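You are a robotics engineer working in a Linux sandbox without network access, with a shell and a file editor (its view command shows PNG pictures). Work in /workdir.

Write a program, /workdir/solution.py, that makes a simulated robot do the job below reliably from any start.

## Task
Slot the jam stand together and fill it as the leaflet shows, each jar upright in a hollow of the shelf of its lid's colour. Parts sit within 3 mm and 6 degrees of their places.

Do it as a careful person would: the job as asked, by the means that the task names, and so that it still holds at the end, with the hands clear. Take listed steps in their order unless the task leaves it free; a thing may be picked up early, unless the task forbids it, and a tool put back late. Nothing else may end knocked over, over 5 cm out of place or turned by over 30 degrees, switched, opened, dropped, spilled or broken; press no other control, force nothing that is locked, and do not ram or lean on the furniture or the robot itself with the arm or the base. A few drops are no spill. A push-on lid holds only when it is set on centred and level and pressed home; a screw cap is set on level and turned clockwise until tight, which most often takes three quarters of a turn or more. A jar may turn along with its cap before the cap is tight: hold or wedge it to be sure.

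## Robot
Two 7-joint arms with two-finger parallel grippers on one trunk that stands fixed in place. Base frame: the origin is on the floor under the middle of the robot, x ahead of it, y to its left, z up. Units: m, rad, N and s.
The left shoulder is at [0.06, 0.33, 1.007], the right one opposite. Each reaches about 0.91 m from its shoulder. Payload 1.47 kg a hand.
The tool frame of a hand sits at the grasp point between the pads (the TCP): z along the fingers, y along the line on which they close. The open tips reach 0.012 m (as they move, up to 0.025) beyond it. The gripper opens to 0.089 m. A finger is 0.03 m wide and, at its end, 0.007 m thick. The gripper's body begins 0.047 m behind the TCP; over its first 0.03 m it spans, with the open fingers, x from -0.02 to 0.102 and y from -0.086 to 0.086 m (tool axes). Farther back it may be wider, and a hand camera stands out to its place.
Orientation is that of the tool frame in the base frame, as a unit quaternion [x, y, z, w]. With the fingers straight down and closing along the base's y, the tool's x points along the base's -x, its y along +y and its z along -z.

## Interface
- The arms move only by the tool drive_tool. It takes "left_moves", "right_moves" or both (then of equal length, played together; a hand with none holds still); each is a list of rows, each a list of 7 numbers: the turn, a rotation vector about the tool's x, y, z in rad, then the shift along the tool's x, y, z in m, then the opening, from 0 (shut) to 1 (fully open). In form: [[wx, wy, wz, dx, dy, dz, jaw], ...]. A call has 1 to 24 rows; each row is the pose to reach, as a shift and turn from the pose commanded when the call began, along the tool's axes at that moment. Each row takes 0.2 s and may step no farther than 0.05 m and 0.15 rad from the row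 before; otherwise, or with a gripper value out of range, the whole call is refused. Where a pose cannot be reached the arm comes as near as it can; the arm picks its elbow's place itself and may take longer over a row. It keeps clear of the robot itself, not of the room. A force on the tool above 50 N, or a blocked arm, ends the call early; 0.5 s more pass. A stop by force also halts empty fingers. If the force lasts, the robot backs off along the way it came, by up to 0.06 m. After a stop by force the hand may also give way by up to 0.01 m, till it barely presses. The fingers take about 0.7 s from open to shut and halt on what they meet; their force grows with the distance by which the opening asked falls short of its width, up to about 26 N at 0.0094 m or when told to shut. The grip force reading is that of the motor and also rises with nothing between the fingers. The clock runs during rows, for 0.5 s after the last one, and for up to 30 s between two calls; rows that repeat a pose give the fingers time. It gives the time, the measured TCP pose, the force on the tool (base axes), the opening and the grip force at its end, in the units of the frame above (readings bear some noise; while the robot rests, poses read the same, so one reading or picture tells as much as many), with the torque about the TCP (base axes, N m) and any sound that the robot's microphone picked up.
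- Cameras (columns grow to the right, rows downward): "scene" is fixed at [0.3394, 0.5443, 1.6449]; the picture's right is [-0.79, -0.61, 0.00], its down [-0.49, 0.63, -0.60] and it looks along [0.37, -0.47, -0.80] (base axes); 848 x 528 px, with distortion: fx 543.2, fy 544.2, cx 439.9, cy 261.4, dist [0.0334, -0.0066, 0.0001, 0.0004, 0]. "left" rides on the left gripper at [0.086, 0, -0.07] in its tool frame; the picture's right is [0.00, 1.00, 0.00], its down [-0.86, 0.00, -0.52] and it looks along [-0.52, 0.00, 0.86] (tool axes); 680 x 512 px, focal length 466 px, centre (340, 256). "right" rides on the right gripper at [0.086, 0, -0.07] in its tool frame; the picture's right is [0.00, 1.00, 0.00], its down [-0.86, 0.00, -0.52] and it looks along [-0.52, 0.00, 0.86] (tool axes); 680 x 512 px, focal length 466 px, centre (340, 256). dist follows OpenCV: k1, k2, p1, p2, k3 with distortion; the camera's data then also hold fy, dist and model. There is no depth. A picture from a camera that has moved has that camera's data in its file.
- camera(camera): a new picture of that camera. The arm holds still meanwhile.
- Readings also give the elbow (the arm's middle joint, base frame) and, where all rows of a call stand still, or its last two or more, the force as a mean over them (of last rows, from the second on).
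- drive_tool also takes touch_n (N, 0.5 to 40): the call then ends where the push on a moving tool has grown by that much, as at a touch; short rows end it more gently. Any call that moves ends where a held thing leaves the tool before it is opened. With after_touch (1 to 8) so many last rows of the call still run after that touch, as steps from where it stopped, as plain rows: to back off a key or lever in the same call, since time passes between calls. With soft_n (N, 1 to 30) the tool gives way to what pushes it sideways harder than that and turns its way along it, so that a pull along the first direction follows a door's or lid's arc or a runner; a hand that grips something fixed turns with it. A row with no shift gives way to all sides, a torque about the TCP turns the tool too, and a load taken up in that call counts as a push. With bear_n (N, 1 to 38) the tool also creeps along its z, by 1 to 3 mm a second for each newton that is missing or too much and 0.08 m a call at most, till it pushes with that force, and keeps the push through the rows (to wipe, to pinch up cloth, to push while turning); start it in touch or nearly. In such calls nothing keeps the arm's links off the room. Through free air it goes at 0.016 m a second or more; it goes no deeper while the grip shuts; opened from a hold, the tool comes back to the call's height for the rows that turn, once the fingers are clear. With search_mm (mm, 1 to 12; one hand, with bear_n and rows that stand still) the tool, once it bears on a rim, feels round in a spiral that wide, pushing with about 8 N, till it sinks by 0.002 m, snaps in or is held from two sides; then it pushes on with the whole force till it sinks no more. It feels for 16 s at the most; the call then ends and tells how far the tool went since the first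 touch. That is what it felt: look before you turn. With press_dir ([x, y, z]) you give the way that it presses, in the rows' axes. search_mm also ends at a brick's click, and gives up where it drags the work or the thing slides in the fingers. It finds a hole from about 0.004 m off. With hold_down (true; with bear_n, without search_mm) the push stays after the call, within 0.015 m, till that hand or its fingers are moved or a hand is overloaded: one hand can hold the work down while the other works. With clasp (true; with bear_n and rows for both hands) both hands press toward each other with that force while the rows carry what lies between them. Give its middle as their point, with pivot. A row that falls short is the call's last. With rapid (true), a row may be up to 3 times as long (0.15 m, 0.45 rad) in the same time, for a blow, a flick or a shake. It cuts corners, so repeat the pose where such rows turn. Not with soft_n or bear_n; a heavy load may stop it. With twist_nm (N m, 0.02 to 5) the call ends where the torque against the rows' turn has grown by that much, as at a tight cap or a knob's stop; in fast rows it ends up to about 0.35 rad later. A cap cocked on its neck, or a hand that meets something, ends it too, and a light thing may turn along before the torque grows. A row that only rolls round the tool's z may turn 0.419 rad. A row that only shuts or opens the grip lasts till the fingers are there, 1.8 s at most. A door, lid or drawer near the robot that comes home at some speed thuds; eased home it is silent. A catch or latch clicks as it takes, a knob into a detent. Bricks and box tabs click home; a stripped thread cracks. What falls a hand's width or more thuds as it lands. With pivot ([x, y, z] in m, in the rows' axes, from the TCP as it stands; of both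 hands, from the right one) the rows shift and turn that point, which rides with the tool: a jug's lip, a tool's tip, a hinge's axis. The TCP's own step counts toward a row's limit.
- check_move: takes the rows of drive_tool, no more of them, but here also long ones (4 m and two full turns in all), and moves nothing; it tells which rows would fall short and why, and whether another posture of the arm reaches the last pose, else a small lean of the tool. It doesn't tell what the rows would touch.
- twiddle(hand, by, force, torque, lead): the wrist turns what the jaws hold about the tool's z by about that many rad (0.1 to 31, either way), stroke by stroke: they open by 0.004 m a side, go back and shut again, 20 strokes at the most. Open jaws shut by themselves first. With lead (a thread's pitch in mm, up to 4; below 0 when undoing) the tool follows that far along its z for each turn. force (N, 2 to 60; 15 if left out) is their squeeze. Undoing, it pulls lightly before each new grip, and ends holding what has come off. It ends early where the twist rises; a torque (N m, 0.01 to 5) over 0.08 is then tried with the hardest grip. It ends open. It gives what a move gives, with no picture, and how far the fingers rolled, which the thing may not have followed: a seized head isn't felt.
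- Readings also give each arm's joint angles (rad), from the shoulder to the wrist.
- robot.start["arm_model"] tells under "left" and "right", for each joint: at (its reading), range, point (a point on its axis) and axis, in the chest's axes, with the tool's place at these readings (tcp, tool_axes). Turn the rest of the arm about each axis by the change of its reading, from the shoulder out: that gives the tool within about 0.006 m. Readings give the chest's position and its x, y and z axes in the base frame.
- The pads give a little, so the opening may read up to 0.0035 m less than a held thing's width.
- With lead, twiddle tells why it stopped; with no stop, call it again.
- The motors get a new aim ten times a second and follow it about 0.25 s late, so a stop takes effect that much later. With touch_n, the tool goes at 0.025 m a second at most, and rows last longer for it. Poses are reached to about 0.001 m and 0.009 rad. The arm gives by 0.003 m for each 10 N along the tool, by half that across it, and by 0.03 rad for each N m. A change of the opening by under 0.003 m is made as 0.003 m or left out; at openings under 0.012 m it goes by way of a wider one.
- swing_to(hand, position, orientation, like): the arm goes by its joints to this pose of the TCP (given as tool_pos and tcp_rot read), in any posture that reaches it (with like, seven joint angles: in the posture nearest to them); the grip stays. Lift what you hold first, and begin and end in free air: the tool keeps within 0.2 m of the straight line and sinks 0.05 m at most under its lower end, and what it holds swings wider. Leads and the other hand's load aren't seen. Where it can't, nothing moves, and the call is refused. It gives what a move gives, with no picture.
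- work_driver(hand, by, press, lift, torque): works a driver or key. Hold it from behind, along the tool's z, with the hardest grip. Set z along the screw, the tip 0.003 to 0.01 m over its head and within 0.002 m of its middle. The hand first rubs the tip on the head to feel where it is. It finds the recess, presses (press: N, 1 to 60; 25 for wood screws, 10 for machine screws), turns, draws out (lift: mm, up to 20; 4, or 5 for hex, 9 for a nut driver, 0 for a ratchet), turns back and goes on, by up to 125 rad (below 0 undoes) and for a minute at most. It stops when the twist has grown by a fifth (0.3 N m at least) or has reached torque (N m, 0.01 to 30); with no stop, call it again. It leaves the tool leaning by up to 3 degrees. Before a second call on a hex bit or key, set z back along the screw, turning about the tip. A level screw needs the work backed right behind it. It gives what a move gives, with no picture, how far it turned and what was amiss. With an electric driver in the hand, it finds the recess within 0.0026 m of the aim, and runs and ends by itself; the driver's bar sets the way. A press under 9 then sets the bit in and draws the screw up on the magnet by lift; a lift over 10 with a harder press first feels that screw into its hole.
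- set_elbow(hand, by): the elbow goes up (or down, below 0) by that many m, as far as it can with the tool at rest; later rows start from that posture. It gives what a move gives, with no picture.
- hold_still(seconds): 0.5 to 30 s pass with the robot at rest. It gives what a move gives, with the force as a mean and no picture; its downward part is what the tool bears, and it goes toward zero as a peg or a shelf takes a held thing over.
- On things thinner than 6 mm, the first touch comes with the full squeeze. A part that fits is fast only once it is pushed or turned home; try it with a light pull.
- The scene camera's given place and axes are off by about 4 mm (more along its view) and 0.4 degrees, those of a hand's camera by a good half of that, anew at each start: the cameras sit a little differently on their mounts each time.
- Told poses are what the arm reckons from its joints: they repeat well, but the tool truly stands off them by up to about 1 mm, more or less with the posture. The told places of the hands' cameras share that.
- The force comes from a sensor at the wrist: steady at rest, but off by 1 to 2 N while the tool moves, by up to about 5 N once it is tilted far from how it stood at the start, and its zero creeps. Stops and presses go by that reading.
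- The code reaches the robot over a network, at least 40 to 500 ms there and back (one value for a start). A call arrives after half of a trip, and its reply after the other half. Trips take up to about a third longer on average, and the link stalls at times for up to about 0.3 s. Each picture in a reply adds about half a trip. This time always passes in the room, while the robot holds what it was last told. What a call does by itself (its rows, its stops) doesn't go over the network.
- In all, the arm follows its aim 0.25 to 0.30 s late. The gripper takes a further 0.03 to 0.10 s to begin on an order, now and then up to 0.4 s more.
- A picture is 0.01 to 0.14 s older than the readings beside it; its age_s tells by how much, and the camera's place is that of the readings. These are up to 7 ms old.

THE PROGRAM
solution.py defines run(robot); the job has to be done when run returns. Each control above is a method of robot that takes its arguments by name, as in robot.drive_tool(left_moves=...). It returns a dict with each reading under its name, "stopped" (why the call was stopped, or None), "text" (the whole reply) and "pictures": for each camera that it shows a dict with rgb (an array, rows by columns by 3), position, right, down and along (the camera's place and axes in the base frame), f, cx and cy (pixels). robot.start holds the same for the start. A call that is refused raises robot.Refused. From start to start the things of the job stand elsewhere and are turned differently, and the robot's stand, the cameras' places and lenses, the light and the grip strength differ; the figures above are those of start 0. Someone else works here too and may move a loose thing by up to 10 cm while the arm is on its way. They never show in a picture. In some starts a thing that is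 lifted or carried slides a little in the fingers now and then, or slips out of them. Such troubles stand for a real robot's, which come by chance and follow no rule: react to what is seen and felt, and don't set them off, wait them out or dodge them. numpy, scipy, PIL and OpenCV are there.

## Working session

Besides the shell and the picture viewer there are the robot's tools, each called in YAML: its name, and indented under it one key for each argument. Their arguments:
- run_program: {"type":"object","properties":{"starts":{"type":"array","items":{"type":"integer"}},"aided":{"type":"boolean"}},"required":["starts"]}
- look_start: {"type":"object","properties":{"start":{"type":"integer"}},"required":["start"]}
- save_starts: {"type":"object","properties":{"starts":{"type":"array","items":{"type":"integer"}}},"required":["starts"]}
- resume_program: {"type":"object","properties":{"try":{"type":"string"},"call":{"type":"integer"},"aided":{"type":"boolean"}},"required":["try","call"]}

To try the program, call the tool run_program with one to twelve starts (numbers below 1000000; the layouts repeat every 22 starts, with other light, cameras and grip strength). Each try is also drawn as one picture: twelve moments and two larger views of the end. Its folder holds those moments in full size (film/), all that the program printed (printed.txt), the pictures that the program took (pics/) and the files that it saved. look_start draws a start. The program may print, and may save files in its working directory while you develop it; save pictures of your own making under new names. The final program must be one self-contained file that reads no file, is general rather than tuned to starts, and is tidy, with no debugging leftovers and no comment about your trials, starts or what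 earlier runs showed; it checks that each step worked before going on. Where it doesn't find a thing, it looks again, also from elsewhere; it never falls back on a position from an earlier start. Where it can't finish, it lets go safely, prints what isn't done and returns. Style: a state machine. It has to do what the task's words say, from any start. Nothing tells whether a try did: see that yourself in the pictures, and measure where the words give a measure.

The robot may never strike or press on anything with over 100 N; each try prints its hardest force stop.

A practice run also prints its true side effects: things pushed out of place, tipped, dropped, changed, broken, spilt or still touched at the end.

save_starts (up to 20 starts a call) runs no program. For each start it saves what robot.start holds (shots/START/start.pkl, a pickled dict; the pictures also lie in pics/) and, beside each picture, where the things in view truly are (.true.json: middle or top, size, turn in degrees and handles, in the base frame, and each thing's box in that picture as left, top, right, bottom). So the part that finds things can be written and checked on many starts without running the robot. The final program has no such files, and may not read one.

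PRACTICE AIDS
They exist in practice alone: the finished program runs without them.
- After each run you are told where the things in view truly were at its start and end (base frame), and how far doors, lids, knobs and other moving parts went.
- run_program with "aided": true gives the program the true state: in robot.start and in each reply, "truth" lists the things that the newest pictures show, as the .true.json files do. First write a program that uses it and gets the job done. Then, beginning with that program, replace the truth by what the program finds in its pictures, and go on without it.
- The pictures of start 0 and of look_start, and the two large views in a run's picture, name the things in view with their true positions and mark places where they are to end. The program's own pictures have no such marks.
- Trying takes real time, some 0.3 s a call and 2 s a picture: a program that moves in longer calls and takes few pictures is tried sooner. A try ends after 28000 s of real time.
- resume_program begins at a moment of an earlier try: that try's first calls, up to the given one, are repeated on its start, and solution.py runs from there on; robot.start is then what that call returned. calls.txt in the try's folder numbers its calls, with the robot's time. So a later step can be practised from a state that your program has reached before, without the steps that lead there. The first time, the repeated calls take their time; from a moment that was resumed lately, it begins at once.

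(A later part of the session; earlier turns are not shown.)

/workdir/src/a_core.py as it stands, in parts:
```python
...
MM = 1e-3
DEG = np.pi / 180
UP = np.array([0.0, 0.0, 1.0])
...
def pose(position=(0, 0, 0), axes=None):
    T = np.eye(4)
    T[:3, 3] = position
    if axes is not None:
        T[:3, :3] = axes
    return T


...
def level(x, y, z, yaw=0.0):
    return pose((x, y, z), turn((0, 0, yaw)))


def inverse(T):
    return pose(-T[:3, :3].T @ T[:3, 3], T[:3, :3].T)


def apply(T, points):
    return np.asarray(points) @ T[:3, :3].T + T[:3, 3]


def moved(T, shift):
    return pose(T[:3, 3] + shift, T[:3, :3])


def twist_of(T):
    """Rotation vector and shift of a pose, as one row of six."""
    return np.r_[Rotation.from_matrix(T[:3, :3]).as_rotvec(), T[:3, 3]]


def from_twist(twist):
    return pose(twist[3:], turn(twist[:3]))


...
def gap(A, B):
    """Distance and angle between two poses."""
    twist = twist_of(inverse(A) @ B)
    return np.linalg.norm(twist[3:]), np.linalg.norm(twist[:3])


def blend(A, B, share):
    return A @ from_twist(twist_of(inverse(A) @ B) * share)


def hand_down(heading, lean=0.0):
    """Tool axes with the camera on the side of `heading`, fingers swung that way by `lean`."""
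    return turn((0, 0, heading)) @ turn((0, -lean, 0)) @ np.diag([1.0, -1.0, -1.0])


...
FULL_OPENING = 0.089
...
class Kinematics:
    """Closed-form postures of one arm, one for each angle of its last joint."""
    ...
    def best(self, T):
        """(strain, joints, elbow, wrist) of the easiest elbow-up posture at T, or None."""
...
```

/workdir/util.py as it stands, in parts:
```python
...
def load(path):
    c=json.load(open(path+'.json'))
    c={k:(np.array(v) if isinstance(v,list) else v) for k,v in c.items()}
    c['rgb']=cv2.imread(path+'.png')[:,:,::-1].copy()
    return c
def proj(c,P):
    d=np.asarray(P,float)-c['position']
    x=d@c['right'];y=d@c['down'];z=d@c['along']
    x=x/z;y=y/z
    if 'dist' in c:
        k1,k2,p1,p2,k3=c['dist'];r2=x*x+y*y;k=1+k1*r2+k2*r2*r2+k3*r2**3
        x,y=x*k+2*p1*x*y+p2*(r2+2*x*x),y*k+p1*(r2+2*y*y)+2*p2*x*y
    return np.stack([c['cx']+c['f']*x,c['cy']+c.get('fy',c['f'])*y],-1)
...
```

```bash
cd /workdir; grep -v "^up \|^over\|^near\|^away\|^hover" runs/006_start4/printed.txt | cut -c1-190 | sed 's/stopped in row/row/; s/the force on the tool changed by as muc//' | head -75
```

```text
swing [-0.76 -0.51  0.02  2.13  0.01  1.52 -0.05] [-0.778, -0.511, 0.028, 2.138, 0.01, 1.511, -0.051]
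swing [ 0.21 -0.29  0.1   2.19 -0.08  0.96  0.35] [0.202, -0.29, 0.112, 2.192, -0.073, 0.951, 0.351]
at t 12.9 stop  err mm [0.2 0.2 0.4] mrad [-0.  9. -7.] F [0.9, 0.1, 0.3] w 0.0259 0.0 []
grip t 14.5 stop  err mm [-0.3  0.3  0. ] mrad [0. 0. 0.] F [0.6, 0.0, 0.2] w 0.009 27.8 []
lift t 15.8 stop  err mm [ 0.3 -0.1  0.4] mrad [0. 0. 0.] F [0.7, 0.1, -0.7] w 0.009 27.9 []
lift t 17.0 stop  err mm [-0.6  0.3 -0.3] mrad [ 0. -2.  0.] F [0.6, 0.3, -0.8] w 0.009 28.1 []
carry t 19.9 stop  err mm [1.1 0.8 0.8] mrad [-5.  0.  3.] F [0.5, 0.5, -0.8] w 0.009 27.9 []
above t 21.2 stop  err mm [-0.5  0.5 -1.3] mrad [ 8. -5. -1.] F [0.4, 0.3, -1.3] w 0.009 28.0 []
above t 22.8 stop  err mm [-0.6 -1.   0.4] mrad [-2.  0. -5.] F [0.2, 0.2, -0.7] w 0.009 28.0 []
insert t 24.5 stop row 5 (left hand): h err mm [-0.9 -1.9 17.4] mrad [-5.  6. -1.] F [0.0, 0.5, 1.6] w 0.009 28.2 []
open t 25.8 stop  err mm [1.1 0.5 0.2] mrad [ 8. -3.  3.] F [0.5, 0.4, 0.2] w 0.0262 0.1 []
   truth slate foot [0.564, -0.044, 0.76] -78.0 0 [0.75, 0.77]
   truth stepped side [0.534, 0.168, 0.815] -87.0 0 [0.756, 0.873]
   truth stepped side [0.585, -0.133, 0.827] -77.0 5 [0.766, 0.888]
at t 33.8 stop  err mm [-0.6  0.5 -0.5] mrad [ 1. -1.  2.] F [0.7, 0.2, 0.5] w 0.0262 0.1 []
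grip t 35.2 stop  err mm [-0.2 -0.2  0.1] mrad [ 3.  0. -8.] F [0.4, 0.3, 0.6] w 0.009 27.3 []
lift t 36.4 stop  err mm [0.4 0.3 0.2] mrad [0. 0. 0.] F [0.5, 0.5, -0.6] w 0.009 28.3 []
lift t 37.6 stop  err mm [-0.8 -0.3 -0.2] mrad [ 0. -2.  0.] F [0.8, 0.5, -0.8] w 0.009 27.6 []
carry t 39.0 stop  err mm [ 0.2 -0.2 -0.3] mrad [-5.  2.  1.] F [0.7, 0.2, -0.9] w 0.009 27.8 []
above t 40.2 stop  err mm [0.3 0.5 0.9] mrad [-3.  4.  1.] F [0.7, 0.2, -0.4] w 0.009 28.2 []
above t 41.0 stop  err mm [ 0.  -0.4 -0. ] mrad [ 8. -3.  3.] F [0.5, 0.4, -0.6] w 0.009 28.0 []
insert t 43.0 stop row 7 (left hand): h err mm [-0.7 -0.1  8.9] mrad [-1. -2.  4.] F [0.3, 0.1, -1.6] w 0.009 28.0 []
open t 44.3 stop  err mm [0.6 0.6 1.3] mrad [  4.   0. -10.] F [0.5, 0.5, 0.2] w 0.0262 0.0 []
   truth slate foot [0.564, -0.044, 0.76] -78.0 0 [0.75, 0.77]
   truth stepped side [0.544, 0.05, 0.821] -78.0 0 [0.763, 0.88]
   truth stepped side [0.585, -0.133, 0.827] -77.0 5 [0.766, 0.888]
at t 51.8 stop  err mm [ 0.  -0.2 -0.1] mrad [ 1.  1. -0.] F [0.9, 0.6, 0.1] w 0.0701 0.0 []
grip t 53.2 stop  err mm [-0.1 -0.1  0.1] mrad [0. 0. 0.] F [0.8, 0.3, 0.3] w 0.0579 27.9 []
lift t 54.4 stop  err mm [ 0.5  0.8 -0.1] mrad [0. 0. 0.] F [0.7, 0.5, -0.6] w 0.0579 28.2 []
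lift t 55.7 stop  err mm [ 0.9 -0.7  0.9] mrad [0. 0. 0.] F [0.7, 0.3, -0.4] w 0.0579 27.7 []
carry t 58.6 stop  err mm [-0.4  0.4 -0.7] mrad [-4.  1.  3.] F [0.4, 0.9, -0.9] w 0.0579 28.0 []
above t 59.4 stop  err mm [-0.8  0.2  0.6] mrad [-3.  2.  0.] F [0.2, 0.9, -0.9] w 0.0579 27.4 []
above t 60.2 stop  err mm [ 0.3 -0.3 -0.6] mrad [ 4. -3. -4.] F [0.2, 0.5, -0.8] w 0.0579 27.4 []
insert t 61.7 stop row 4 (left hand): h err mm [ 0.8  0.1 19.7] mrad [ 5.  2. -1.] F [0.3, 0.8, 0.2] w 0.0579 27.5 []
open t 63.0 stop  err mm [-0.7 -0.6 -0.1] mrad [-5. -6. -2.] F [0.4, 0.5, -0.2] w 0.0704 0.0 []
   truth slate foot [0.564, -0.044, 0.76] -78.0 0 [0.75, 0.77]
   truth stepped side [0.546, 0.05, 0.82] -78.0 2 [0.758, 0.882]
   truth stepped side [0.586, -0.133, 0.825] -77.0 6 [0.761, 0.888]
   truth purple jar shelf [0.624, -0.031, 0.883] -77.0 4 [0.873, 0.893]
touch t 72.8 stop row 9 (left hand): h err mm [-0.3 -0.1  3.9] mrad [2. 4. 2.] F [0.1, 0.2, 0.6] w 0.0346 0.1 []
back t 73.6 stop  err mm [0.1 0.1 0.3] mrad [-0.  2. -0.] F [0.1, 0.4, -0.1] w 0.0346 0.1 []
grip t 75.0 stop  err mm [0. 0. 0.] mrad [0. 0. 0.] F [-0.2, 0.3, -0.2] w 0.0157 27.8 []
lift t 76.2 stop  err mm [-0.8 -0.1  0.1] mrad [0. 0. 0.] F [0.0, 0.3, -0.7] w 0.0157 27.7 []
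lift t 77.4 stop  err mm [1.1 0.  0.2] mrad [ 0. -2.  0.] F [0.0, 0.4, -0.7] w 0.0157 27.6 []
carry t 80.5 stop  err mm [0.6 0.1 0.4] mrad [-4.  4. -1.] F [0.3, 0.5, -0.3] w 0.0157 28.1 []
above t 81.5 stop  err mm [-0.8  0.1  0. ] mrad [3. 3. 2.] F [0.2, 0.5, 1.0] w 0.0157 27.5 []
above t 82.3 stop  err mm [-0.3  0.2  0.3] mrad [ 0. -0.  3.] F [-0.2, 0.1, 0.3] w 0.0157 28.5 []
insert t 83.7 stop row 4 (left hand): h err mm [ 0.   0.1 21.5] mrad [2. 1. 2.] F [0.0, 0.6, 0.7] w 0.0157 27.9 []
open t 85.0 stop  err mm [ 0.1 -0.2 -0.1] mrad [-3. -7.  0.] F [0.0, 0.3, -0.1] w 0.0339 0.1 []
   truth slate foot [0.564, -0.044, 0.76] -78.0 0 [0.75, 0.77]
   truth stepped side [0.546, 0.05, 0.82] -78.0 2 [0.758, 0.882]
   truth stepped side [0.587, -0.134, 0.822] -78.0 5 [0.758, 0.887]
   truth orange jar shelf [0.564, -0.044, 0.857] -78.0 3 [0.848, 0.865]
touch t 96.3 stop row 8 (left hand): h err mm [-0.7  0.7  5. ] mrad [ 0. -1.  1.] F [0.6, 0.2, 1.0] w 0.0339 0.7 []
back t 97.1 stop  err mm [-0.1 -0.3  0.1] mrad [0. 0. 0.] F [0.9, 0.2, 0.1] w 0.0339 0.0 []
grip t 98.7 stop  err mm [0.  0.1 0. ] mrad [0. 0. 0.] F [0.8, 0.4, -0.1] w 0.0099 28.3 []
lift t 99.9 stop  err mm [-0.3 -0.1 -1. ] mrad [-2.  2. -0.] F [0.7, 0.4, -0.8] w 0.0099 27.8 []
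lift t 101.3 stop  err mm [ 0.1 -0.5  1. ] mrad [ 0. -4.  0.] F [0.9, 0.5, -0.4] w 0.0099 28.3 []
carry t 104.2 stop  err mm [ 2.4 -0.4 -2. ] mrad [ 7. -3.  2.] F [0.5, 0.7, -1.0] w 0.0099 27.2 []
above t 105.6 stop row 3 (left hand): the held thing left the tool; the comman err mm [-1.2  0.4  0.1] mrad [ 3.  0. -2.] F [0.4, 0.6, -0.5] w 0.0 22.4 []
above t 106.4 stop  err mm [0.1 0.5 0.2] mrad [ 3.  3. -3.] F [0.2, 0.7, -0.3] w 0.0 22.3 []
insert t 108.7 stop  err mm [-0.7 -0.1  0.1] mrad [-3. -3.  0.] F [0.5, 0.6, -0.2] w 0.0 23.1 []
open t 110.2 stop  err mm [0.  0.1 0.1] mrad [0. 0. 0.] F [0.3, 0.4, -0.4] w 0.0339 0.2 []
   truth slate foot [0.564, -0.044, 0.76] -78.0 0 [0.75, 0.77]
   truth stepped side [0.544, 0.051, 0.818] -78.0 1 [0.759, 0.876]
   truth stepped side [0.587, -0.133, 0.822] -78.0 6 [0.758, 0.886]
   truth red jar shelf [0.456, -0.056, 0.793] -98.0 20 [0.749, 0.836]
swing [-0.76 -0.51  0.02  2.13  0.01  1.52 -0.05] [-0.771, -0.508, 0.024, 2.136, 0.01, 1.511, -0.052]
swing [ 0.11 -0.36 -0.02  2.25 -0.04  0.95  0.1 ] [0.093, -0.358, -0.01, 2.255, -0.037, 0.948, 0.101]
at t 121.7 stop  err mm [ 0.  -0.  -0.2] mrad [-0.  1.  1.] F [0.4, 0.0, 0.0] w 0.0499 0.2 []
grip t 123.2 stop  err mm [ 0.1 -0.1  0.1] mrad [0. 0. 0.] F [0.5, 0.0, 0.1] w 0.0368 27.8 []
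lift t 124.6 stop  err mm [-0.5  0.2  0. ] mrad [ 0. -0. -2.] F [0.4, 0.0, -0.7] w 0.0368 27.6 []
lift t 126.0 stop  err mm [0.3 0.  0.3] mrad [-2. -2. -0.] F [0.6, 0.3, -0.5] w 0.0368 27.5 []
carry t 128.7 stop  err mm [ 1.1  0.1 -0. ] mrad [-3.  6. -1.] F [1.0, -0.1, -0.5] w 0.0368 28.3 []
above t 129.7 stop  err mm [-1.  -0.  -0.6] mrad [ 2. -5.  0.] F [0.4, 0.2, -0.8] w 0.0368 27.7 []
```

View /workdir/runs/006_start4/film.png

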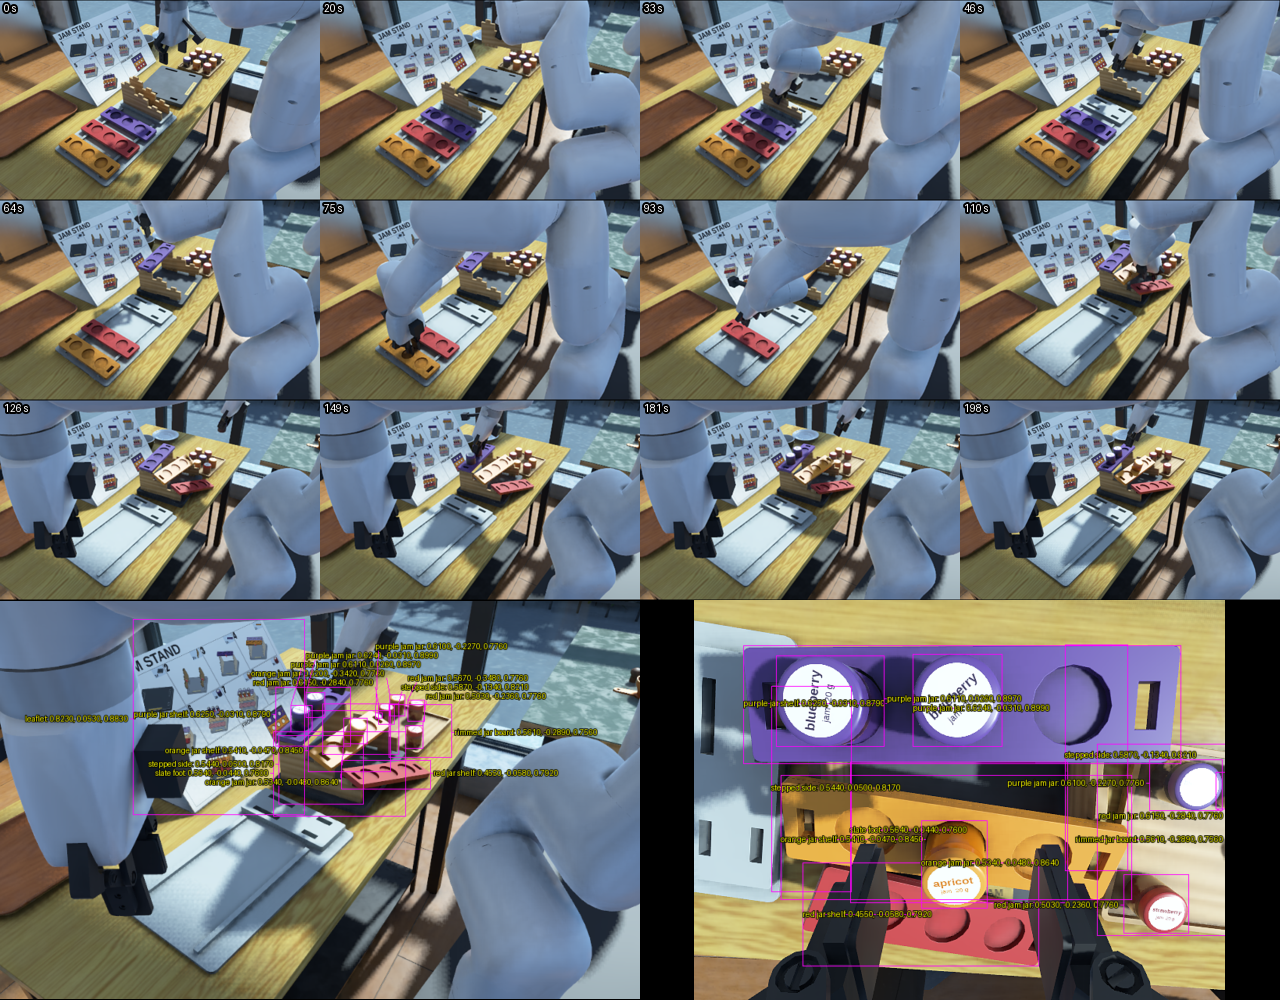

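```bash
cd /workdir
cat > src/dev.py <<'E'

import pickle
np.set_printoptions(precision=1,suppress=True,linewidth=170)
class Dev:
    def __init__(s,robot):
        s.robot=robot; st=s.r=robot.start; s.shots=[]
        s.kin={h:Kinematics(st['arm_model'][h],np.array(st['chest position'])) for h in ('left','right')} if 'arm_model' in st else None
        s.jaw={h:st[h+'_gripper_width']/FULL_OPENING for h in ('left','right')}
        s.aim={h:s.cur(h) for h in ('left','right')}
        s.T={}
        for t in st.get('truth',[]): s.T.setdefault(t['name'],[]).append(t)
    def cur(s,h): return pose(s.r[h+'_tool_pos'],Rotation.from_quat(s.r[h+'_tcp_rot']).as_matrix())
    def rows(s,h,poses,tag='',**k):
        A=s.aim[h]
        rows=[[*map(float,twist_of(inverse(A)@p)),float(min(1,s.jaw[h]))] for p in poses]
        r=s.r=s.robot.drive_tool(**{h+'_moves':rows},**k); target=poses[-1]
        s.aim[h]=target if not r['stopped'] and 'bear_n' not in k and 'soft_n' not in k else s.cur(h)
        e=Rotation.from_matrix(s.cur(h)[:3,:3]@target[:3,:3].T).as_rotvec()
        extra=[l for l in r['text'].split('\n') if not l.startswith(('left_','right_','clock','chest','left joints','right joints'))]
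        if tag: print(tag,'t',r['clock'],'err',(s.cur(h)[:3,3]-target[:3,3])*1e3,'mrad',np.round(e*1e3),'F',r[h+'_force'],'M',r[h+'_moment'],'w',r[h+'_gripper_width'],(r['stopped'] or '')[:160],extra)
    def drive(s,h,target,w=None,step=0.04,hold=0,tag='',**k):
        if w is not None: s.jaw[h]=w/FULL_OPENING
        A=s.aim[h]; d,a=gap(A,target); n=max(1,int(np.ceil(max(d/step,a/0.14))))
        s.rows(h,[blend(A,target,(i+1)/n) for i in range(n)]+[target]*hold,tag,**k)
    def swing(s,h,target):
        b=s.kin[h].best(target)
        s.r=s.robot.swing_to(hand=h,position=target[:3,3].tolist(),orientation=Rotation.from_matrix(target[:3,:3]).as_quat().tolist(),like=b[1].tolist()); s.aim[h]=target
    def pic(s,c,tag):
        r=s.robot.camera(camera=c); s.shots.append((tag,{k:v for k,v in s.r.items() if k!='pictures'},dict(r['pictures'][c]),r.get('truth'))); return r.get('truth')
    def show(s,names,c='scene'):
        for t in s.pic(c,c):
            if any(n in t['name'] for n in names): print('   truth',t['name'],t['centre'],t['yaw'],t['tilt'],t['foot_top_z'])
    def save(s): pickle.dump(s.shots,open('shots.pkl','wb'))
def P(t,dz): return level(*t['centre'][:2],t['centre'][2]+dz,t['yaw']*DEG)
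E
cat > src/t2.py <<'E'
def run(robot):
    d=Dev(robot); h='left'
    d.swing('right',pose((0.3,-0.55,1.1),hand_down(-0.7)))
    A=pose((0.56,-0.05,0.9),hand_down(0,0.3))
    d.swing(h,moved(A,[0,0,0.1]))
    d.drive(h,A,tag='A'); d.drive(h,A,tag='same'); d.drive(h,A,hold=5,tag='same5')
    rng=np.random.default_rng(0)
    for v in ([1,0,0],[-1,0,0],[0,1,0],[0,-1,0],[0,0,1],[0,0,-1],[0,0,1]):
        d.drive(h,moved(A,np.array(v)*0.02)); d.drive(h,A,step=0.005,tag='from '+str(v)); 
    for i in range(1,9): d.drive(h,moved(A,[0,0.0003*i,0]),tag=f'y+{0.3*i:.1f}')
    for i in range(7,0,-1): d.drive(h,moved(A,[0,0.0003*i,0]),tag=f'y+{0.3*i:.1f}')
    for i in range(1,9): d.drive(h,moved(A,[0,0,-0.002*i]),tag=f'z-{2*i:.1f}')
    for rep in range(4):
        d.drive(h,moved(A,rng.normal(size=3)*0.02))
        v=rng.normal(size=6); v=np.r_[v[:3]*0.03,v[3:]*0.004]
        d.rows(h,[A@from_twist(v*(-0.7)**i) for i in range(10)]+[A],tag='dither')
    for rep in range(3):
        d.drive(h,moved(A,rng.normal(size=3)*0.02)); d.drive(h,A,tag='plain')
        for k in range(4):
            e=inverse(d.cur(h))@A; d.drive(h,d.aim[h]@from_twist(twist_of(e)*0.7)); print('   corr',twist_of(inverse(A)@d.cur(h))*1e3)
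E
cat src/a_core.py src/dev.py src/t2.py > solution.py
```

```text
(no output)
```

run_program:
  starts: [4]

```text
start 4: the program ran to its end; ended at 80 s after 68 calls; force stops 0; side effects: none; picture: runs/007_start4/film.png
truly, at the start (base frame, m): slate foot middle [0.564, -0.044, 0.76], turned -78.0 degrees; stepped side middle [0.533, 0.168, 0.815], turned -87.0 degrees; stepped side middle [0.536, 0.123, 0.815], turned -87.0 degrees; red jar shelf middle [0.523, 0.335, 0.768], turned 3.0 degrees; red jam jar middle [0.503, -0.236, 0.776], turned -85.0 degrees; red jam jar middle [0.566, -0.347, 0.776], turned -125.0 degrees; red jam jar middle [0.615, -0.284, 0.776], turned -165.0 degrees; orange jar shelf middle [0.518, 0.423, 0.768], turned 3.0 degrees; orange jam jar middle [0.508, -0.294, 0.776], turned -45.0 degrees; orange jam jar middle [0.556, -0.231, 0.776], turned -85.0 degrees; orange jam jar middle [0.62, -0.342, 0.776], turned -125.0 degrees; purple jar shelf middle [0.529, 0.248, 0.768], turned 3.0 degrees; purple jam jar middle [0.513, -0.351, 0.776], turned -5.0 degrees; purple jam jar middle [0.561, -0.289, 0.776], turned -45.0 degrees; purple jam jar middle [0.61, -0.227, 0.776], turned -85.0 degrees; ribbed parts board middle [0.526, 0.286, 0.759], turned -87.0 degrees
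truly, at the end (base frame, m): slate foot middle [0.564, -0.044, 0.76], turned -78.0 degrees; stepped side middle [0.533, 0.168, 0.815], turned -87.0 degrees; stepped side middle [0.536, 0.123, 0.815], turned -87.0 degrees; red jar shelf middle [0.523, 0.335, 0.768], turned 3.0 degrees; red jam jar middle [0.503, -0.236, 0.776], turned -85.0 degrees; red jam jar middle [0.566, -0.347, 0.776], turned -125.0 degrees; red jam jar middle [0.615, -0.284, 0.776], turned -165.0 degrees; orange jar shelf middle [0.518, 0.423, 0.768], turned 3.0 degrees; orange jam jar middle [0.508, -0.294, 0.776], turned -45.0 degrees; orange jam jar middle [0.556, -0.231, 0.776], turned -85.0 degrees; orange jam jar middle [0.62, -0.342, 0.776], turned -125.0 degrees; purple jar shelf middle [0.529, 0.248, 0.768], turned 3.0 degrees; purple jam jar middle [0.513, -0.351, 0.776], turned -5.0 degrees; purple jam jar middle [0.561, -0.289, 0.776], turned -45.0 degrees; purple jam jar middle [0.61, -0.227, 0.776], turned -85.0 degrees; rimmed jar board middle [0.561, -0.289, 0.756], turned -85.0 degrees
] F [0.5, 0.6, 0.2] M [-0.1, 0.08, -0.02] w 0.089  []
y+1.2 t 39.2 err [0.1 0.2 0.4] mrad [0. 1. 0.] F [0.6, 0.4, 0.2] M [-0.06, 0.1, -0.02] w 0.089  []
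y+0.9 t 40.0 err [0.1 0.5 0.4] mrad [0. 1. 0.] F [0.4, 0.7, 0.3] M [-0.11, 0.07, -0.02] w 0.089  []
y+0.6 t 40.8 err [0.1 0.8 0.4] mrad [0. 1. 0.] F [0.7, 0.4, 0.4] M [-0.07, 0.12, -0.01] w 0.089  []
y+0.3 t 41.6 err [-0.1 -0.8  0.4] mrad [0. 1. 0.] F [0.7, 0.4, 0.3] M [-0.06, 0.12, -0.01] w 0.089  []
z-2.0 t 42.4 err [ 0.1 -0.2  0. ] mrad [0. 1. 0.] F [0.6, 0.5, 0.3] M [-0.08, 0.1, -0.02] w 0.089  []
z-4.0 t 43.2 err [-0.3  0.1 -0.4] mrad [0. 1. 0.] F [0.7, 0.5, 0.2] M [-0.06, 0.1, -0.02] w 0.089  []
z-6.0 t 44.0 err [ 0.  -0.2 -0.4] mrad [0. 1. 0.] F [0.7, 0.5, 0.5] M [-0.08, 0.13, -0.02] w 0.089  []
z-8.0 t 44.8 err [ 0.1 -0.5  0. ] mrad [0. 1. 0.] F [0.5, 0.4, 0.0] M [-0.05, 0.07, -0.03] w 0.089  []
z-10.0 t 45.6 err [ 0.1 -0.4 -0.5] mrad [0. 1. 0.] F [0.7, 0.5, 0.2] M [-0.08, 0.11, -0.02] w 0.089  []
z-12.0 t 46.4 err [-0.6  0.4 -0.4] mrad [ 0.  3. -2.] F [0.6, 0.7, 0.0] M [-0.09, 0.09, -0.01] w 0.089  []
z-14.0 t 47.2 err [ 0.1 -0.3  0.3] mrad [0. 1. 0.] F [0.6, 0.4, 0.2] M [-0.06, 0.1, -0.01] w 0.089  []
z-16.0 t 47.9 err [-0.1  0.1  0. ] mrad [ 0.  1. -2.] F [0.4, 0.4, 0.2] M [-0.06, 0.08, -0.02] w 0.089  []
dither t 51.7 err [-0.5 -0.2  0.4] mrad [-2.  3. -2.] F [0.7, 0.5, 0.1] M [-0.08, 0.12, -0.02] w 0.089  []
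dither t 55.6 err [-0.6  0.   0.6] mrad [-1. -3.  4.] F [0.6, 0.4, 0.1] M [-0.06, 0.09, -0.01] w 0.089  []
dither t 59.3 err [-0.5  0.1  0. ] mrad [ 0. -3.  0.] F [0.5, 0.4, 0.0] M [-0.07, 0.08, -0.02] w 0.089  []
dither t 63.1 err [ 0.1 -0.2  0. ] mrad [0. 3. 0.] F [0.5, 0.2, 0.3] M [-0.03, 0.09, 0.0] w 0.089  []
plain t 64.8 err [ 0.1 -0.1  0.1] mrad [-2.  3. -0.] F [0.5, 0.4, 0.4] M [-0.06, 0.09, -0.01] w 0.089  []
   corr [ 0.  -2.9  0.  -0.1 -0.3  0.1]
   corr [ 5.6  3.3  2.9 -0.1 -0.4  0.1]
   corr [-7.9  3.  -1.2  0.   0.5  0. ]
   corr [ 0.  -2.9  0.  -0.3  0.6  0.1]
plain t 69.9 err [0.1 0.  0.5] mrad [-2.  1. -0.] F [0.6, 0.5, 0.2] M [-0.07, 0.1, -0.01] w 0.089  []
   corr [-2.  -2.9 -0.3 -0.5  0.   0.5]
   corr [ 4.   3.   0.6 -0.2 -0.4 -0.6]
   corr [ 4.   3.   0.6 -0.3  0.7  0.9]
   corr [ 0.  -2.9  0.   0.7  0.3 -0.4]
plain t 76.2 err [0.5 0.5 0.2] mrad [ 0.  3. -0.] F [0.5, 0.3, -0.1] M [-0.05, 0.08, 0.0] w 0.089  []
   corr [ 0.  -2.9  0.  -0.2  0.5 -0.3]
   corr [-2.   3.  -0.3  0.1  0.1  0.8]
   corr [-2.   3.  -0.3 -0.6 -0.2 -0.5]
   corr [-2.   3.  -0.3 -0.7 -0.2 -0.2]
```

```bash
cd /workdir; cat $(ls -d runs/* | tail -1)/printed.txt | sed 's/ F .*//' | head -32
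```

```text
A t 10.2 err [-0.2 -0.1  0. ] mrad [ 0. -1. -2.]
same t 11.7 err [-0.2  0.   0. ] mrad [ 0. -1. -2.]
same5 t 13.5 err [-0.2  0.   0. ] mrad [ 0. -1.  0.]
from [1, 0, 0] t 15.9 err [-0.2 -0.1 -0.1] mrad [ 0. -1. -2.]
from [-1, 0, 0] t 18.1 err [ 0.4  0.  -0.6] mrad [0. 1. 0.]
from [0, 1, 0] t 20.4 err [-0.1 -0.   0.1] mrad [ 0. -1. -2.]
from [0, -1, 0] t 22.6 err [0.2 0.  0.1] mrad [0. 1. 0.]
from [0, 0, 1] t 24.9 err [ 0.   0.2 -0.3] mrad [0. 1. 0.]
from [0, 0, -1] t 27.4 err [0.1 0.1 0.1] mrad [ 0.  1. -2.]
from [0, 0, 1] t 29.8 err [ 0.  -0.1  0.1] mrad [0. 1. 0.]
y+0.3 t 30.6 err [-0.1 -0.4  0.5] mrad [0. 1. 0.]
y+0.6 t 31.4 err [-0.1 -0.7  0.4] mrad [0. 1. 0.]
y+0.9 t 32.1 err [0.1 0.5 0.4] mrad [0. 1. 0.]
y+1.2 t 32.9 err [0.1 0.1 0.3] mrad [0. 1. 0.]
y+1.5 t 33.7 err [ 0.1 -0.2  0.3] mrad [0. 1. 0.]
y+1.8 t 34.5 err [ 0.1 -0.5  0.3] mrad [0. 1. 0.]
y+2.1 t 35.3 err [-0.6 -0.2  0.4] mrad [0. 1. 0.]
y+2.4 t 36.1 err [0.4 0.3 0.6] mrad [ 0.  1. -2.]
y+2.1 t 36.9 err [0.4 0.5 0.5] mrad [0. 1. 0.]
y+1.8 t 37.7 err [-0.5  0.2  0.2] mrad [0. 1. 0.]
y+1.5 t 38.5 err [ 0.1 -0.1  0.4] mrad [0. 1. 0.]
y+1.2 t 39.2 err [0.1 0.2 0.4] mrad [0. 1. 0.]
y+0.9 t 40.0 err [0.1 0.5 0.4] mrad [0. 1. 0.]
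y+0.6 t 40.8 err [0.1 0.8 0.4] mrad [0. 1. 0.]
y+0.3 t 41.6 err [-0.1 -0.8  0.4] mrad [0. 1. 0.]
z-2.0 t 42.4 err [ 0.1 -0.2  0. ] mrad [0. 1. 0.]
z-4.0 t 43.2 err [-0.3  0.1 -0.4] mrad [0. 1. 0.]
z-6.0 t 44.0 err [ 0.  -0.2 -0.4] mrad [0. 1. 0.]
z-8.0 t 44.8 err [ 0.1 -0.5  0. ] mrad [0. 1. 0.]
z-10.0 t 45.6 err [ 0.1 -0.4 -0.5] mrad [0. 1. 0.]
z-12.0 t 46.4 err [-0.6  0.4 -0.4] mrad [ 0.  3. -2.]
z-14.0 t 47.2 err [ 0.1 -0.3  0.3] mrad [0. 1. 0.]
```

```bash
cd /workdir; cat > src/t2.py <<'E'
def run(robot):
    d=Dev(robot); h='left'
    d.swing('right',pose((0.3,-0.55,1.1),hand_down(-0.7)))
    A=pose((0.48,-0.07,0.83),hand_down(0,0.54))
    d.swing(h,moved(A,[0,0,0.15])); d.drive(h,A)
    for v in [[0,0.3*i,0] for i in range(9)]+[[0,0.3*i,0] for i in range(7,-1,-1)]+[[0.3*i,0,0] for i in range(1,9)]:
        d.drive(h,moved(A,np.array(v)*1e-3)); d.pic(h,v)
    d.save()
E
cat src/a_core.py src/dev.py src/t2.py > solution.py
```

```text
(no output)
```

run_program:
  starts: [3]
  aided: true

```text
start 3: the program ran to its end; ended at 36 s after 53 calls; force stops 0; side effects: none; picture: runs/008_start3/film.png
truly, at the start (base frame, m): slate foot middle [0.621, -0.042, 0.76], turned -82.0 degrees; stepped side middle [0.562, 0.169, 0.815], turned -82.0 degrees; stepped side middle [0.568, 0.125, 0.815], turned -82.0 degrees; red jar shelf middle [0.539, 0.336, 0.768], turned 8.0 degrees; red jam jar middle [0.606, -0.229, 0.776], turned -90.0 degrees; red jam jar middle [0.661, -0.344, 0.776], turned -130.0 degrees; red jam jar middle [0.715, -0.286, 0.776], turned -170.0 degrees; orange jar shelf middle [0.527, 0.423, 0.768], turned 8.0 degrees; orange jam jar middle [0.607, -0.287, 0.776], turned -50.0 degrees; orange jam jar middle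 [0.66, -0.228, 0.776], turned -90.0 degrees; orange jam jar middle [0.721, -0.351, 0.776], turned 76.0 degrees; purple jar shelf middle [0.551, 0.249, 0.768], turned 8.0 degrees; purple jam jar middle [0.607, -0.345, 0.776], turned -10.0 degrees; purple jam jar middle [0.661, -0.286, 0.776], turned -50.0 degrees; purple jam jar middle [0.714, -0.228, 0.776], turned -90.0 degrees; ribbed parts board middle [0.546, 0.286, 0.759], turned -82.0 degrees
truly, at the end (base frame, m): slate foot middle [0.621, -0.042, 0.76], turned -82.0 degrees; stepped side middle [0.562, 0.169, 0.815], turned -82.0 degrees; stepped side middle [0.568, 0.125, 0.815], turned -82.0 degrees; red jar shelf middle [0.539, 0.336, 0.768], turned 8.0 degrees; red jam jar middle [0.606, -0.229, 0.776], turned -90.0 degrees; orange jar shelf middle [0.527, 0.423, 0.768], turned 8.0 degrees; orange jam jar middle [0.607, -0.287, 0.776], turned -50.0 degrees; orange jam jar middle [0.66, -0.228, 0.776], turned -90.0 degrees; purple jar shelf middle [0.551, 0.249, 0.768], turned 8.0 degrees; purple jam jar middle [0.714, -0.228, 0.776], turned -90.0 degrees; rimmed jar board middle [0.661, -0.286, 0.756], turned -89.0 degrees; ribbed parts board middle [0.546, 0.286, 0.759], turned -82.0 degrees; leaflet middle [0.856, 0.068, 0.883], turned -83.0 degrees
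```

```bash
cd /workdir; python3 - <<'E'
import pickle,glob,cv2,numpy as np,sys
from util import *
np.set_printoptions(precision=2,suppress=True,linewidth=170)
S=pickle.load(open(sorted(glob.glob('runs/*'))[-1]+'/shots.pkl','rb'))
g0=cv2.cvtColor(S[0][2]['rgb'],cv2.COLOR_RGB2GRAY).astype(np.float32)[:330]
for v,r,c,_ in S:
    g=cv2.cvtColor(c['rgb'],cv2.COLOR_RGB2GRAY).astype(np.float32)[:330]
    W=np.eye(2,3,dtype=np.float32); cv2.findTransformECC(g0,g,W,cv2.MOTION_EUCLIDEAN,(3,100,1e-7),None,5)
    sh=W@[340,200,1]-[340,200]
    d=c['position'][2]-0.77
    P=S[0][2]['position']+(S[0][2]['along']-S[0][2]['down']*56/466)*d
    told=proj(c,P)-proj(S[0][2],P)
    print(np.array(v[:2]),'seen',sh[::-1]*d/466*1e3,'toldcam',told[::-1]*d/466*1e3,'tcp',(np.array(r['left_tool_pos'])-S[0][1]['left_tool_pos'])*1e3,r['left_joint angles'])
E
```

```text
[0. 0.] seen [0. 0.] toldcam [0. 0.] tcp [0. 0. 0.] [0.998, 0.396, -0.182, 2.066, -0.831, 0.445, 1.562]
[0.  0.3] seen [-0.    0.01] toldcam [-0.01  0.01] tcp [0. 0. 0.] [0.998, 0.396, -0.182, 2.066, -0.831, 0.445, 1.562]
[0.  0.6] seen [-0.    0.02] toldcam [-0.01  0.02] tcp [0. 0. 0.] [0.998, 0.396, -0.182, 2.066, -0.831, 0.445, 1.562]
[0.  0.9] seen [-0.05  1.46] toldcam [-0.11  1.39] tcp [0.  1.5 0.1] [0.998, 0.394, -0.183, 2.072, -0.834, 0.442, 1.562]
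[0.  1.2] seen [-0.12  1.41] toldcam [-0.16  1.31] tcp [-0.1  1.5  0.1] [0.998, 0.394, -0.183, 2.072, -0.833, 0.443, 1.562]
[0.  1.5] seen [-0.13  1.39] toldcam [-0.14  1.31] tcp [-0.1  1.5  0.1] [0.998, 0.394, -0.183, 2.072, -0.833, 0.443, 1.562]
[0.  1.8] seen [-0.12  1.41] toldcam [-0.13  1.31] tcp [-0.1  1.5  0.1] [0.998, 0.394, -0.183, 2.072, -0.833, 0.443, 1.562]
[0.  2.1] seen [0.57 2.26] toldcam [0.37 2.37] tcp [ 0.6  2.1 -0.2] [0.997, 0.393, -0.183, 2.072, -0.834, 0.442, 1.56]
[0.  2.4] seen [0.5  2.16] toldcam [0.27 2.18] tcp [ 0.5  2.1 -0.1] [0.997, 0.393, -0.183, 2.072, -0.834, 0.442, 1.56]
[0.  2.1] seen [0.49 2.14] toldcam [0.27 2.18] tcp [ 0.5  2.1 -0.1] [0.997, 0.393, -0.183, 2.072, -0.834, 0.442, 1.56]
[0.  1.8] seen [0.5  2.17] toldcam [0.27 2.18] tcp [ 0.5  2.  -0.1] [0.997, 0.393, -0.183, 2.072, -0.834, 0.442, 1.56]
[0.  1.5] seen [-0.15  1.33] toldcam [-0.18  1.43] tcp [-0.2  1.4  0. ] [0.998, 0.394, -0.183, 2.07, -0.833, 0.443, 1.562]
[0.  1.2] seen [-0.1   1.41] toldcam [-0.08  1.53] tcp [-0.1  1.5  0. ] [0.998, 0.394, -0.183, 2.072, -0.833, 0.443, 1.562]
[0.  0.9] seen [-0.11  1.42] toldcam [-0.08  1.53] tcp [-0.1  1.5  0. ] [0.998, 0.394, -0.183, 2.072, -0.833, 0.443, 1.562]
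[0.  0.6] seen [-0.11  1.42] toldcam [-0.08  1.53] tcp [-0.1  1.5  0. ] [0.998, 0.394, -0.183, 2.072, -0.833, 0.443, 1.562]
[0.  0.3] seen [0.   0.01] toldcam [-0.23  0.03] tcp [ 0.2 -0.1  0. ] [0.998, 0.396, -0.182, 2.066, -0.831, 0.445, 1.562]
[0. 0.] seen [0.02 0.06] toldcam [-0.21  0.12] tcp [0.2 0.  0.1] [0.998, 0.396, -0.182, 2.066, -0.831, 0.445, 1.562]
[0.3 0. ] seen [0.01 0.04] toldcam [-0.21  0.12] tcp [0.2 0.  0.1] [0.998, 0.396, -0.182, 2.066, -0.831, 0.445, 1.562]
[0.6 0. ] seen [0.03 0.04] toldcam [-0.21  0.12] tcp [0.2 0.  0.1] [0.998, 0.396, -0.182, 2.066, -0.831, 0.445, 1.562]
[0.9 0. ] seen [1.43 0.16] toldcam [ 1.17 -0.03] tcp [ 1.8  0.2 -0.1] [0.995, 0.4, -0.182, 2.063, -0.829, 0.443, 1.559]
[1.2 0. ] seen [1.39 0.18] toldcam [ 1.1  -0.02] tcp [ 1.6  0.2 -0.1] [0.997, 0.398, -0.182, 2.063, -0.829, 0.443, 1.559]
[1.5 0. ] seen [1.38 0.19] toldcam [ 1.09 -0.02] tcp [ 1.7  0.2 -0.1] [0.997, 0.4, -0.182, 2.063, -0.829, 0.443, 1.559]
[1.8 0. ] seen [ 2.24 -0.47] toldcam [ 2.52 -0.4 ] tcp [ 2.3 -0.5  0.1] [0.995, 0.401, -0.182, 2.059, -0.827, 0.445, 1.555]
[2.1 0. ] seen [2.75 0.38] toldcam [2.6  0.49] tcp [ 3.   0.3 -0.1] [0.993, 0.401, -0.182, 2.061, -0.827, 0.443, 1.555]
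[2.4 0. ] seen [2.64 0.12] toldcam [2.52 0.3 ] tcp [ 2.8  0.1 -0.1] [0.993, 0.401, -0.182, 2.059, -0.827, 0.443, 1.555]
```

```bash
cd /workdir
cat > src/t3.py <<'E'
def run(robot):
    d=Dev(robot); h='left'; T=d.T
    foot=P(T['slate foot'][0],0.01)
    sides=sorted(T['stepped side'],key=lambda t:t['centre'][1])
    d.swing('right',pose((0.3,-0.55,1.1),hand_down(-0.7)))
    for k,(t,x) in enumerate(zip(sides,(0.096,-0.096))):
        R=hand_down(np.pi/2,20*DEG)
        G=pose(np.array([0,0.005,0.05])-R[:,2]*0.008,R)
        A=P(t,0.77-0.8145)@G; B=foot@pose((x,0,0))@G
        d.swing(h,moved(A,[0,0,0.15]))
        d.drive(h,moved(A,[0,0,0.07]),0.026); d.pic(h,'hover')
        d.drive(h,A,step=0.02,tag='at'); d.pic(h,'at'); d.drive(h,A,0.0,hold=1,tag='grip'); d.pic(h,'grip')
        for z in (2,5,10): d.drive(h,moved(A,[0,0,z*MM]),hold=2,tag=f'lift {z}')
        d.drive(h,moved(A,[0,0,0.13])); d.pic(h,'held')
        d.drive(h,moved(B,[0,0,0.13])); d.drive(h,moved(B,[0,0,0.06])); d.pic(h,'above')
        if k==0:
            d.swing('right',pose(apply(foot,[0.21,0.0,0.09]),hand_down(np.pi/2+0.2,0.9))); d.pic('right','face')
            d.swing('right',pose((0.3,-0.55,1.1),hand_down(-0.7)))
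        d.drive(h,moved(B,[0,0,0.018]),tag='18'); d.pic(h,'above18')
        if k==0:
          for z in range(16,-9,-1):
            d.drive(h,moved(B,[0,0,z*MM]),hold=2); print(z,'at',(d.cur(h)[:3,3]-B[:3,3])*1e3,'F',d.r[h+'_force'],d.r[h+'_moment'],d.r['stopped'] or '')
            if d.r[h+'_force'][2]>28: break
        else:
            d.drive(h,moved(B,[0,0,-0.003]),step=0.003,touch_n=4,tag='touch')
            d.rows(h,[d.aim[h]]*3,tag='search',bear_n=20,search_mm=3,press_dir=list(d.aim[h][:3,:3].T@-UP))
            print((d.cur(h)[:3,3]-B[:3,3])*1e3)
        d.pic(h,'in')
        d.drive(h,d.aim[h],0.026,hold=1,tag='open')
        d.drive(h,moved(B,[0,0,0.1])); d.show(['side','foot'],h)
    d.save()
E
cat src/a_core.py src/dev.py src/t3.py > solution.py
```

```text
(no output)
```

run_program:
  starts: [4]
  aided: true

```text
start 4: the program ran to its end; ended at 98 s after 73 calls; force stops 0; side effects: none; picture: runs/009_start4/film.png
truly, at the start (base frame, m): slate foot middle [0.564, -0.044, 0.76], turned -78.0 degrees; stepped side middle [0.533, 0.168, 0.815], turned -87.0 degrees; stepped side middle [0.536, 0.123, 0.815], turned -87.0 degrees; red jar shelf middle [0.523, 0.335, 0.768], turned 3.0 degrees; red jam jar middle [0.503, -0.236, 0.776], turned -85.0 degrees; red jam jar middle [0.566, -0.347, 0.776], turned -125.0 degrees; red jam jar middle [0.615, -0.284, 0.776], turned -165.0 degrees; orange jar shelf middle [0.518, 0.423, 0.768], turned 3.0 degrees; orange jam jar middle [0.508, -0.294, 0.776], turned -45.0 degrees; orange jam jar middle [0.556, -0.231, 0.776], turned -85.0 degrees; orange jam jar middle [0.62, -0.342, 0.776], turned -125.0 degrees; purple jar shelf middle [0.529, 0.248, 0.768], turned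 3.0 degrees; purple jam jar middle [0.513, -0.351, 0.776], turned -5.0 degrees; purple jam jar middle [0.561, -0.289, 0.776], turned -45.0 degrees; purple jam jar middle [0.61, -0.227, 0.776], turned -85.0 degrees; ribbed parts board middle [0.526, 0.286, 0.759], turned -87.0 degrees
truly, at the end (base frame, m): slate foot middle [0.564, -0.044, 0.76], turned -78.0 degrees; stepped side middle [0.544, 0.051, 0.817], turned -78.0 degrees; stepped side middle [0.585, -0.138, 0.816], turned -78.0 degrees; red jar shelf middle [0.523, 0.336, 0.768], turned 3.0 degrees; red jam jar middle [0.503, -0.236, 0.776], turned -85.0 degrees; red jam jar middle [0.566, -0.347, 0.776], turned -125.0 degrees; red jam jar middle [0.615, -0.284, 0.776], turned -165.0 degrees; orange jar shelf middle [0.518, 0.423, 0.768], turned 3.0 degrees; orange jam jar middle [0.508, -0.294, 0.776], turned -45.0 degrees; orange jam jar middle [0.556, -0.231, 0.776], turned -85.0 degrees; orange jam jar middle [0.62, -0.342, 0.776], turned -125.0 degrees; purple jar shelf middle [0.529, 0.248, 0.768], turned 3.0 degrees; purple jam jar middle [0.513, -0.351, 0.776], turned -5.0 degrees; purple jam jar middle [0.561, -0.289, 0.776], turned -45.0 degrees; purple jam jar middle [0.61, -0.227, 0.776], turned -85.0 degrees; ribbed parts board middle [0.526, 0.286, 0.759], turned -87.0 degrees
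2 at [0.7 0.3 5.4] F [1.7, 1.6, 4.1] [-0.01, 0.17, -0.02] 
1 at [0.9 0.1 3.9] F [1.1, 1.1, 3.3] [-0.05, 0.15, 0.0] 
0 at [1.  0.1 2.5] F [1.1, 1.5, 3.6] [-0.05, 0.18, 0.0] 
-1 at [1.1 0.1 2.1] F [1.0, 1.5, 3.8] [-0.03, 0.22, 0.0] 
-2 at [0.7 0.2 2. ] F [-0.2, 1.9, 4.9] [0.04, 0.06, 0.03] 
-3 at [0.7 0.1 2. ] F [-0.8, 2.8, 6.5] [0.05, 0.12, 0.03] 
-4 at [0.7 0.1 2. ] F [-1.2, 3.3, 7.8] [0.08, 0.2, 0.0] 
-5 at [0.7 0.1 2. ] F [-1.9, 3.8, 9.1] [0.09, 0.21, 0.01] 
-6 at [0.7 0.  2. ] F [-2.5, 4.2, 10.4] [0.14, 0.21, 0.01] 
-7 at [0.8 0.  2. ] F [-3.0, 4.7, 11.6] [0.17, 0.23, 0.01] 
-8 at [0.8 0.  2. ] F [-2.9, 4.7, 11.8] [0.16, 0.3, 0.01] 
open t 60.1 err [0.7 0.2 9.9] mrad [ 0. -0. -2.] F [0.8, 0.5, 0.5] M [-0.07, 0.13, -0.02] w 0.0262  []
   truth slate foot [0.564, -0.044, 0.76] -78.0 0 [0.75, 0.77]
   truth stepped side [0.534, 0.168, 0.815] -87.0 0 [0.756, 0.873]
   truth stepped side [0.585, -0.138, 0.817] -78.0 0 [0.758, 0.875]
at t 66.3 err [-0.3 -0.   0.3] mrad [ 1. -1.  1.] F [0.7, 0.2, 0.3] M [-0.04, 0.11, 0.0] w 0.0262  []
grip t 67.6 err [-0.2  0.1 -0. ] mrad [ 1. -1.  1.] F [0.9, 0.2, 0.1] M [-0.07, 0.05, -0.03] w 0.009  []
lift 2 t 68.9 err [ 0.1  0.2 -0.3] mrad [ 1. -1.  1.] F [0.9, 0.4, -1.0] M [-0.05, 0.14, -0.01] w 0.009  []
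lift 5 t 70.1 err [ 0.1  0.1 -0.3] mrad [ 1. -1.  1.] F [0.9, 0.3, -0.6] M [-0.05, 0.14, -0.01] w 0.009  []
lift 10 t 71.3 err [-0.1  0.2 -0.5] mrad [ 1. -1.  1.] F [0.7, 0.5, -0.9] M [-0.08, 0.13, -0.02] w 0.009  []
18 t 75.8 err [-0.2 -0.5  0.2] mrad [-2. -1. -4.] F [0.8, 0.2, -0.2] M [-0.05, 0.14, 0.0] w 0.009  []
touch t 77.8 err [-0.4  0.3  8.8] mrad [ 0. -1. -4.] F [0.1, 0.3, -3.6] M [-0.03, -0.1, 0.0] w 0.009 stopped in row 6 (left hand): the force on the tool changed by as much as was asked; the commanded pose now lies on the row's line, as far along as the tool got ["stopped in row 6 (left hand): the force on the tool changed by as much as was asked; the commanded pose now lies on the row's line, as far along as the tool got"]
search t 95.2 err [ 1.1  1.1 -5.7] mrad [-15.   2.  14.] F [-7.0, 0.5, 8.3] M [0.1, 0.01, -0.32] w 0.0093  ['the left tool went since the first touch: [0.0002, 0.0014, -0.0024]']
[0.7 1.4 0.1]
open t 96.9 err [-0.1  0.   0.1] mrad [0. 0. 0.] F [0.7, 0.4, 0.2] M [-0.07, 0.12, -0.01] w 0.0262  []
   truth slate foot [0.564, -0.044, 0.76] -78.0 0 [0.75, 0.77]
   truth stepped side [0.544, 0.051, 0.817] -78.0 1 [0.758, 0.875]
   truth stepped side [0.585, -0.138, 0.816] -78.0 0 [0.758, 0.875]
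```

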